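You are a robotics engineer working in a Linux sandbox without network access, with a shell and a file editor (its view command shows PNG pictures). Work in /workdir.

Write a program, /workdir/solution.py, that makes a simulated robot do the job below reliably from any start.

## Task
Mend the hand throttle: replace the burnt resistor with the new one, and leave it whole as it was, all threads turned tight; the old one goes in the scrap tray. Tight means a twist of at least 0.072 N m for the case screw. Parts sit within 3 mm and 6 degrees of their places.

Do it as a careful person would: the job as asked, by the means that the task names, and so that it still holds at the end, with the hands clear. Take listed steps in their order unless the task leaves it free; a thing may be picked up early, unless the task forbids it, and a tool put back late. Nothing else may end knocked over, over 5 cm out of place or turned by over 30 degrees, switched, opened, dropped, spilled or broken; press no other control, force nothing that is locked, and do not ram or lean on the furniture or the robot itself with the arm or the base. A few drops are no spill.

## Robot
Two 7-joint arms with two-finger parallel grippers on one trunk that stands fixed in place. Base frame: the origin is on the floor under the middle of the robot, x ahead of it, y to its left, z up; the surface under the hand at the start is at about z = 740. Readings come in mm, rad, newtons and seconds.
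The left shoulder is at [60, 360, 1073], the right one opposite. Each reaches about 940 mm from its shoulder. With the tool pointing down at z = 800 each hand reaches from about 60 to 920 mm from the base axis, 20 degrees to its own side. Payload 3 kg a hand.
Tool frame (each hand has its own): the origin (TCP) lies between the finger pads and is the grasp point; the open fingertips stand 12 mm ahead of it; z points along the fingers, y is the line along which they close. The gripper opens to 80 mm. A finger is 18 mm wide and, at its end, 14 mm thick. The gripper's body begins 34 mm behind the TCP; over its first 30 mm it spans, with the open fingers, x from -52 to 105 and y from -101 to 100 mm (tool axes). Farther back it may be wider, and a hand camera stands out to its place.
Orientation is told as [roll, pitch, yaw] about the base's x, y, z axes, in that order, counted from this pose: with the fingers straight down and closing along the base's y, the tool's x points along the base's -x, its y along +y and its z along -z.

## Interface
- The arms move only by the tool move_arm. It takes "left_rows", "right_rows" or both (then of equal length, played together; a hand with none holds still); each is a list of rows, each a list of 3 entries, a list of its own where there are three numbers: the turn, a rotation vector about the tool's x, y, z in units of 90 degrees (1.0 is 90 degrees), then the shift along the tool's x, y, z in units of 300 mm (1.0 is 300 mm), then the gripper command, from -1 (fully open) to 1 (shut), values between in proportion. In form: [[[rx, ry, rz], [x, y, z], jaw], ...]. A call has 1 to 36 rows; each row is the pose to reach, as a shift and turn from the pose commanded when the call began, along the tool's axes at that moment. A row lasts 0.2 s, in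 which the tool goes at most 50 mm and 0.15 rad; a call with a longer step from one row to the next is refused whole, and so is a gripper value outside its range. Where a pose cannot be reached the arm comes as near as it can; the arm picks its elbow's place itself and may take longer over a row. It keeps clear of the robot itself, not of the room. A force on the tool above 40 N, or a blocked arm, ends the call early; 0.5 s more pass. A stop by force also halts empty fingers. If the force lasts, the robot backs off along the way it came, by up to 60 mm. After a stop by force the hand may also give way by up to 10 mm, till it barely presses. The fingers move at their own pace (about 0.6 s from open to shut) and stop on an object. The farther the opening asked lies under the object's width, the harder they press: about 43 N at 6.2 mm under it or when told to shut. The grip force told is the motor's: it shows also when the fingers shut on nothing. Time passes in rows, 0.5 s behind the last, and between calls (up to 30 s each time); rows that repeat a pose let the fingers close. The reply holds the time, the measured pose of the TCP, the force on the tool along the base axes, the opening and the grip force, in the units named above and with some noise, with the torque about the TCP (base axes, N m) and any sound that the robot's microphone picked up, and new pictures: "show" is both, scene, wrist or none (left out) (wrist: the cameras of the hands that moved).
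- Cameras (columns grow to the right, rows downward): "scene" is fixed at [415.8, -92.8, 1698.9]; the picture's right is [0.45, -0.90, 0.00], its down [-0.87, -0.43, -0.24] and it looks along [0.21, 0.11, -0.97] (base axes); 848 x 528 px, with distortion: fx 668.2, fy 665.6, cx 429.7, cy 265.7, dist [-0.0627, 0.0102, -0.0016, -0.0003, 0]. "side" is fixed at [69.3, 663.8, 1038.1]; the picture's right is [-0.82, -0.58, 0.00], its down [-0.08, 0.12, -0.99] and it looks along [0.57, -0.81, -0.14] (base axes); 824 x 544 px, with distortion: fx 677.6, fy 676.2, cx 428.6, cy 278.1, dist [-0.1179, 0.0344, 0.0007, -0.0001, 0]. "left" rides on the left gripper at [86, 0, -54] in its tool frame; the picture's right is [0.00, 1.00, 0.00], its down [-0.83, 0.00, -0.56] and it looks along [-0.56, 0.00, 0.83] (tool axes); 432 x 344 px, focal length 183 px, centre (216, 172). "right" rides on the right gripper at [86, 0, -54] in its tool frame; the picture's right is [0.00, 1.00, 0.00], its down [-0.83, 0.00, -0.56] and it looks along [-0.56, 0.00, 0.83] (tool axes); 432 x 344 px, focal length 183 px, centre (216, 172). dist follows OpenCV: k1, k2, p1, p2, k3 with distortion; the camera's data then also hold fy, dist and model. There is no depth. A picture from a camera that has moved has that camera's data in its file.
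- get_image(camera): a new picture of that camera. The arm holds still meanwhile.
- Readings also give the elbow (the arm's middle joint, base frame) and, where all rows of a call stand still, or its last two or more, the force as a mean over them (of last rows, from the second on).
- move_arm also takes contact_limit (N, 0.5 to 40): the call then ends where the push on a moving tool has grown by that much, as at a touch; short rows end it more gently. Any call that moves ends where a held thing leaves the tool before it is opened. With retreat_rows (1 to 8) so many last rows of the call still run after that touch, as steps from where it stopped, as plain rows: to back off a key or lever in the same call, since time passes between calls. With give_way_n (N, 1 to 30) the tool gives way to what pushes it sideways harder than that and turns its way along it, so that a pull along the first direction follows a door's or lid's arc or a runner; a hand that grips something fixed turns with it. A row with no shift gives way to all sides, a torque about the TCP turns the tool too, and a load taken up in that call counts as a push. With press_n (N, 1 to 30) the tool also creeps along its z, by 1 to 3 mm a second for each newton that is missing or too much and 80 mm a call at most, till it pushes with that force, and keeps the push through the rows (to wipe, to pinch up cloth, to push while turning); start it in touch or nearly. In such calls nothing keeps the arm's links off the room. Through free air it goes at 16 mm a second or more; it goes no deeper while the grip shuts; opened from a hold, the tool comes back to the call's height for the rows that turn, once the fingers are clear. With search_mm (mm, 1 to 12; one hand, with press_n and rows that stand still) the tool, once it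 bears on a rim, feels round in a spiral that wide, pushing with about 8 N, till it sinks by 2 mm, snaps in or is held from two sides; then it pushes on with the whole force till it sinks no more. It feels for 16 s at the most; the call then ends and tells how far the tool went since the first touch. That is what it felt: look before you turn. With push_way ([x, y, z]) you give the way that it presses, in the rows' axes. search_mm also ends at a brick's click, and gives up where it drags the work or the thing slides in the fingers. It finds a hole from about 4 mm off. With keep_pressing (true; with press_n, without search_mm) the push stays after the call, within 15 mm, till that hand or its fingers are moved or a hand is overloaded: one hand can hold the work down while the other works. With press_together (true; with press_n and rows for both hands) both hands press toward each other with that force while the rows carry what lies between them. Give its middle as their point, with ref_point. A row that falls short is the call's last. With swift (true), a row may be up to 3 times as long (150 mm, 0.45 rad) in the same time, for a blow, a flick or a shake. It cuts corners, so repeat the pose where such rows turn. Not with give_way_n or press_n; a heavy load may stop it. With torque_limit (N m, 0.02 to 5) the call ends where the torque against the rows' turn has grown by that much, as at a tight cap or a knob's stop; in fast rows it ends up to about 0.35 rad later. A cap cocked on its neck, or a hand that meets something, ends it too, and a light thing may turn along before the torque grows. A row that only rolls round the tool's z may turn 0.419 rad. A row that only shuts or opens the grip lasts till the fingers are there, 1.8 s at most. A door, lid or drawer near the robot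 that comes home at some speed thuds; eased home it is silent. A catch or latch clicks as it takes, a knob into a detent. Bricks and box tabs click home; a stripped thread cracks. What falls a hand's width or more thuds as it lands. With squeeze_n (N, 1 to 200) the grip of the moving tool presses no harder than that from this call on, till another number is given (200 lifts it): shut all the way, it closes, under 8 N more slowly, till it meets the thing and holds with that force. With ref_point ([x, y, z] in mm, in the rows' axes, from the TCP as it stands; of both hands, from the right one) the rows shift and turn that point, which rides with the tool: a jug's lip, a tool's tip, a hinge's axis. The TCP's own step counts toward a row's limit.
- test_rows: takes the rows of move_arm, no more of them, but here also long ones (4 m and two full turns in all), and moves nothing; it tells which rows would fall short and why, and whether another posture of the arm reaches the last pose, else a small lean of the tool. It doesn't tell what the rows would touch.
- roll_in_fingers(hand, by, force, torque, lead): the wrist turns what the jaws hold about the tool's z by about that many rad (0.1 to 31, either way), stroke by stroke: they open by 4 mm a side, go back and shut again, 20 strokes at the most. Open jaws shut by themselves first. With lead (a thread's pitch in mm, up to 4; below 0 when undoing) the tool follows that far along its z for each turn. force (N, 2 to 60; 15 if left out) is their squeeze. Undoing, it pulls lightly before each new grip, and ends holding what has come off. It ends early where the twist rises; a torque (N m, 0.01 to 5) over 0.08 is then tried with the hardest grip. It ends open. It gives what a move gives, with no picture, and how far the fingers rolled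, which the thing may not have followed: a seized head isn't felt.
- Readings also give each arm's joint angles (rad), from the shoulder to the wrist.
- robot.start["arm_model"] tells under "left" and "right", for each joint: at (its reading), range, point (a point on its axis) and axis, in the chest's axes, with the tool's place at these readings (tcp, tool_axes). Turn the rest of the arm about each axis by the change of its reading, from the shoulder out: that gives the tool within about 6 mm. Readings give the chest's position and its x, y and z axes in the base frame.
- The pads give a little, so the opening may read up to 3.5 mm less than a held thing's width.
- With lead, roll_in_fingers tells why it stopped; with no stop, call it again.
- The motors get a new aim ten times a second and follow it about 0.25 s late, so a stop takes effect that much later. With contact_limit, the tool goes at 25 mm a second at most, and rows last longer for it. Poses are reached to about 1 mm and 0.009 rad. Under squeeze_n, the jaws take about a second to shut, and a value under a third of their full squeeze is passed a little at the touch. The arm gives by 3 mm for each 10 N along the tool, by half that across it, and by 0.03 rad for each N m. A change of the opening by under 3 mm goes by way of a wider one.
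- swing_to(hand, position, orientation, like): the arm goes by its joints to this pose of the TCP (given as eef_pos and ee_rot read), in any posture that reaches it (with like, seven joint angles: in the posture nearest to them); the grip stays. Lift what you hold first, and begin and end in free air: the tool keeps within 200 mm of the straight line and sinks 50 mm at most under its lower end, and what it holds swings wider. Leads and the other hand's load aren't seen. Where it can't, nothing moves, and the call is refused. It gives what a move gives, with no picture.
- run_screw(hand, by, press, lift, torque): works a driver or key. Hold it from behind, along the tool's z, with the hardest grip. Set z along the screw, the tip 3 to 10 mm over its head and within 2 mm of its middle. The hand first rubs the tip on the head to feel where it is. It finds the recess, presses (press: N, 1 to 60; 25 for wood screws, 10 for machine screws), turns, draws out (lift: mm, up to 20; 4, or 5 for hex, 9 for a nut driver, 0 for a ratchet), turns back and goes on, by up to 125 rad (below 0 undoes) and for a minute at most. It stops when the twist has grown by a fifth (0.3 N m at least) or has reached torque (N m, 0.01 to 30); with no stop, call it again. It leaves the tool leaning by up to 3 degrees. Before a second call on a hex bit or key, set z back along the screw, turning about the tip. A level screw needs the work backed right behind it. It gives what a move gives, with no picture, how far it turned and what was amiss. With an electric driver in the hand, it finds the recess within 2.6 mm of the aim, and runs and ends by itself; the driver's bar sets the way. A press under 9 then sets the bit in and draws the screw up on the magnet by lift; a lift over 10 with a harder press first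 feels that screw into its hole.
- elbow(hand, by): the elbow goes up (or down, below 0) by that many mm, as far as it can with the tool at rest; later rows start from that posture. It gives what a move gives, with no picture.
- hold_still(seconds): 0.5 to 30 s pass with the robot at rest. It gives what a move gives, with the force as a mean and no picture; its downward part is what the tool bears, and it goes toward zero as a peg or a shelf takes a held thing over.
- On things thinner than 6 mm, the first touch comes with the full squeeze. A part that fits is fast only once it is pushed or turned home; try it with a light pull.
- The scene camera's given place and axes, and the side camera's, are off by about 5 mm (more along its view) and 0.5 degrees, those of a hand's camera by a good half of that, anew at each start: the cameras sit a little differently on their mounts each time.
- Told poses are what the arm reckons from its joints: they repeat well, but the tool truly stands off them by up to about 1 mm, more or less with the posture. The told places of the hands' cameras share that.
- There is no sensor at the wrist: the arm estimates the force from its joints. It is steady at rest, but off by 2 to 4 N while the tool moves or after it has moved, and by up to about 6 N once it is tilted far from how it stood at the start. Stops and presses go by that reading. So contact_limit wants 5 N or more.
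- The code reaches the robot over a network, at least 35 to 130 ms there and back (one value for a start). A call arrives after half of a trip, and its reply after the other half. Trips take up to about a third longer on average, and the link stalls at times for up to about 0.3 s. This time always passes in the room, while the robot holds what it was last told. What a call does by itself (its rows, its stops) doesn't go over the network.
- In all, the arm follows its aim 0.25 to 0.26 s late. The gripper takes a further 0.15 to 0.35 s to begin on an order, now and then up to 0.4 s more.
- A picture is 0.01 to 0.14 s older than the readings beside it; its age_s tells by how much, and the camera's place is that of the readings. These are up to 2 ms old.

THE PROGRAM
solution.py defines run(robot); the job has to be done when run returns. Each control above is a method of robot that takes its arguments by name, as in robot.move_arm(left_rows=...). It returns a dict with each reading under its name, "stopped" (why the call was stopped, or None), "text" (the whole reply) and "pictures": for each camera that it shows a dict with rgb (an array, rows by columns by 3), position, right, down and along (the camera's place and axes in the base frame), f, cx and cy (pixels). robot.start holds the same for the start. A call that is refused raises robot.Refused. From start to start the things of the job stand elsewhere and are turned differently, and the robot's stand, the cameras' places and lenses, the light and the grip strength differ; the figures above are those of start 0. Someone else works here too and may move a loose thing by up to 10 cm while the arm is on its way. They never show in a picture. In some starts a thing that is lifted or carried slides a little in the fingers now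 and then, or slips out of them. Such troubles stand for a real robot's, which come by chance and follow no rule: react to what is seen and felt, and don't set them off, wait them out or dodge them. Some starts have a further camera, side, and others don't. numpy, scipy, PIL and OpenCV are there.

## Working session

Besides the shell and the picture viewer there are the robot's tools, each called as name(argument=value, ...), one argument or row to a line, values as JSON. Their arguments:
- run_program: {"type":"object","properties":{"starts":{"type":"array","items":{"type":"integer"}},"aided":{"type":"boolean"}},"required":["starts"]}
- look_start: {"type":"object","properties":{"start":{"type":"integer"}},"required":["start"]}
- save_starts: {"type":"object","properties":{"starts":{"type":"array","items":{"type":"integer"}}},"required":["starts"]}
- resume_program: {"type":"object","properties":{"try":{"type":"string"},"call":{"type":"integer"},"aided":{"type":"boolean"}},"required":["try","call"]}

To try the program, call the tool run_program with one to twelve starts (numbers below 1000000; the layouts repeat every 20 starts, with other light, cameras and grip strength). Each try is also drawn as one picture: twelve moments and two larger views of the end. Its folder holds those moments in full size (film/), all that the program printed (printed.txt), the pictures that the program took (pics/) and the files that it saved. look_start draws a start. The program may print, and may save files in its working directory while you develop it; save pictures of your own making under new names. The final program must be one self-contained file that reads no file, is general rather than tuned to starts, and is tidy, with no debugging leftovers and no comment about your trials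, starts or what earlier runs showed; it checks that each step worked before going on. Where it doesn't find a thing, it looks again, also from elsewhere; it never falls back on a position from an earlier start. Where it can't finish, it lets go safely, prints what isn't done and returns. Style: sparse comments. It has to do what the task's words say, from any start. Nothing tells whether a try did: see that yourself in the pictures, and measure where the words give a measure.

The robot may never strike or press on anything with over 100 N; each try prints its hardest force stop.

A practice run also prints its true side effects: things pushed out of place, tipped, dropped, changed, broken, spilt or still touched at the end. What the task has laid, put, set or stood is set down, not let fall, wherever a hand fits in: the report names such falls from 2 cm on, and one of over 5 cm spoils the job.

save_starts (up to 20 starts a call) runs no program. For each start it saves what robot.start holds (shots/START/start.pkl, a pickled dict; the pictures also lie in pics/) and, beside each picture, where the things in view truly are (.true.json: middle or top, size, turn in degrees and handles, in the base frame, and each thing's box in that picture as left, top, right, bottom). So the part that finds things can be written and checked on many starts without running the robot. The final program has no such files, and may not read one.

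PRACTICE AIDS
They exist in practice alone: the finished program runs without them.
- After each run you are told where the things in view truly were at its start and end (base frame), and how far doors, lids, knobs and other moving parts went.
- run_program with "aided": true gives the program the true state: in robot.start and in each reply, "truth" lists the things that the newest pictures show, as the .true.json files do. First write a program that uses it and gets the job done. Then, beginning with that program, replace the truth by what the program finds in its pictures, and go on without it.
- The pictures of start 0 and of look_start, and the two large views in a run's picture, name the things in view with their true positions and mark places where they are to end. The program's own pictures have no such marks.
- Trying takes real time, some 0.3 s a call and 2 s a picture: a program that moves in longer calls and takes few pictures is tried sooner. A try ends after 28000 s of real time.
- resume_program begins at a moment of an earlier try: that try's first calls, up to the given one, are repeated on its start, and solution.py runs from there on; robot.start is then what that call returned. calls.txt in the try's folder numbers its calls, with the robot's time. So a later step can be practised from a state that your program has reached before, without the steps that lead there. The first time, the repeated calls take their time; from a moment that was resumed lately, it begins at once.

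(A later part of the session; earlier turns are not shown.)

View /workdir/m0.png

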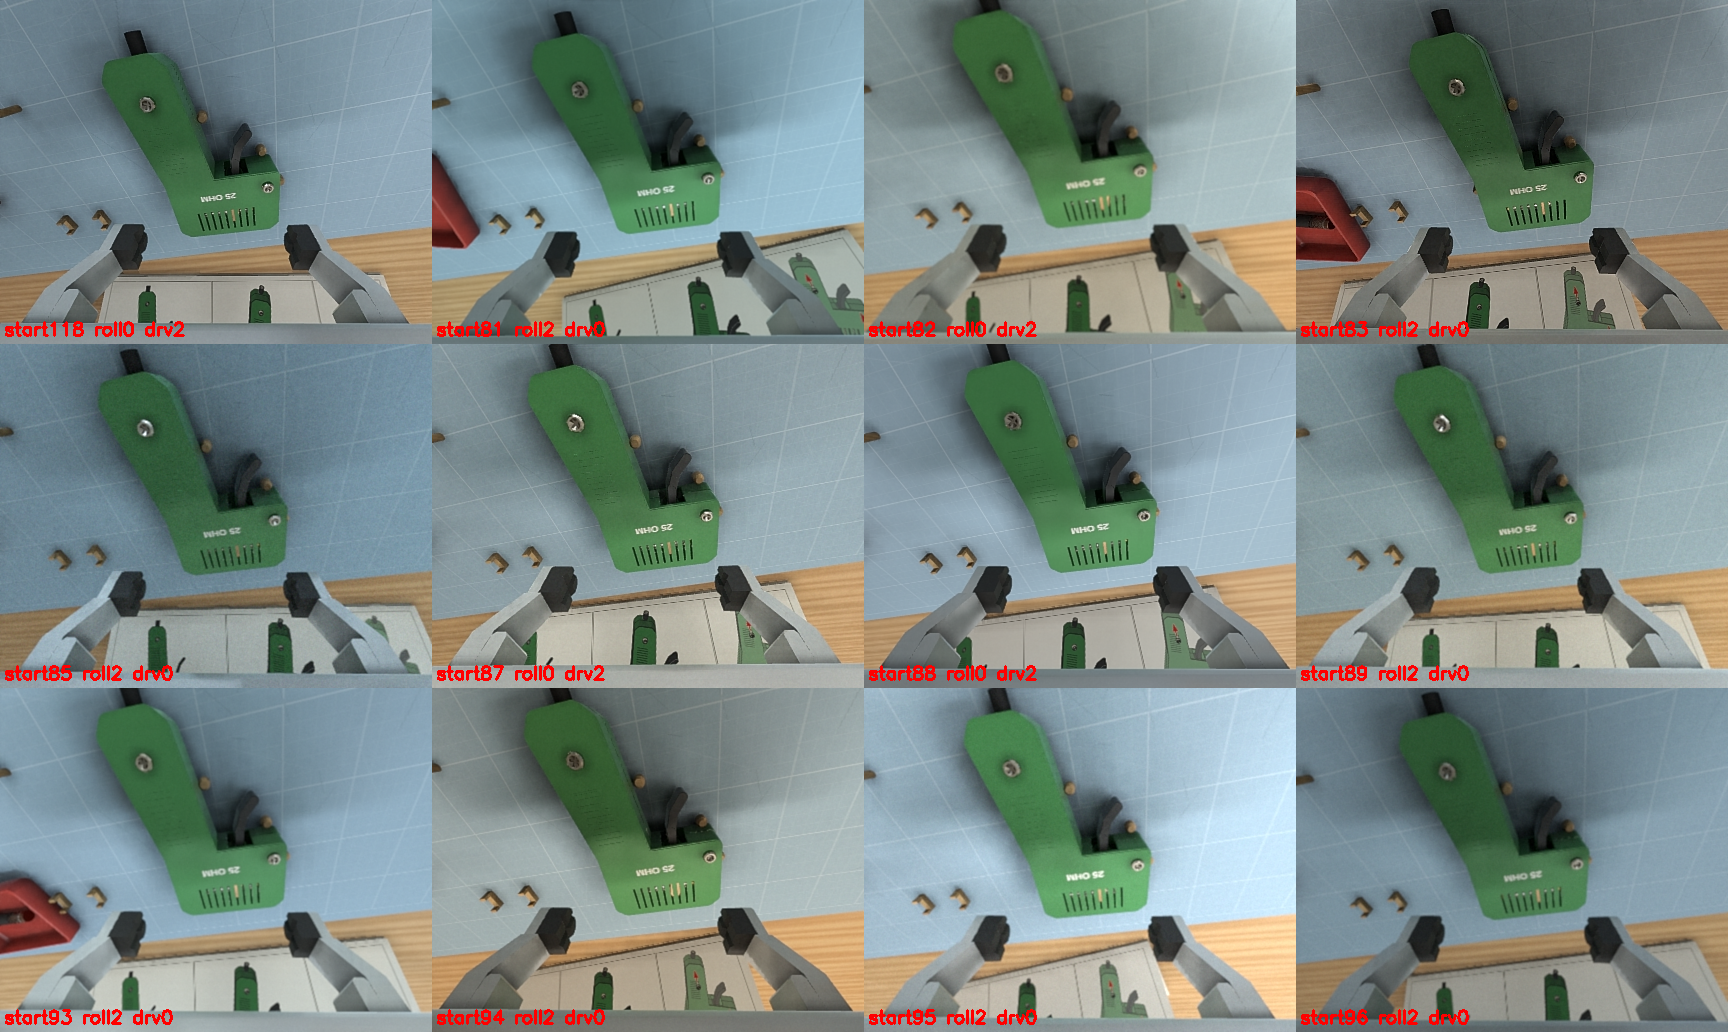

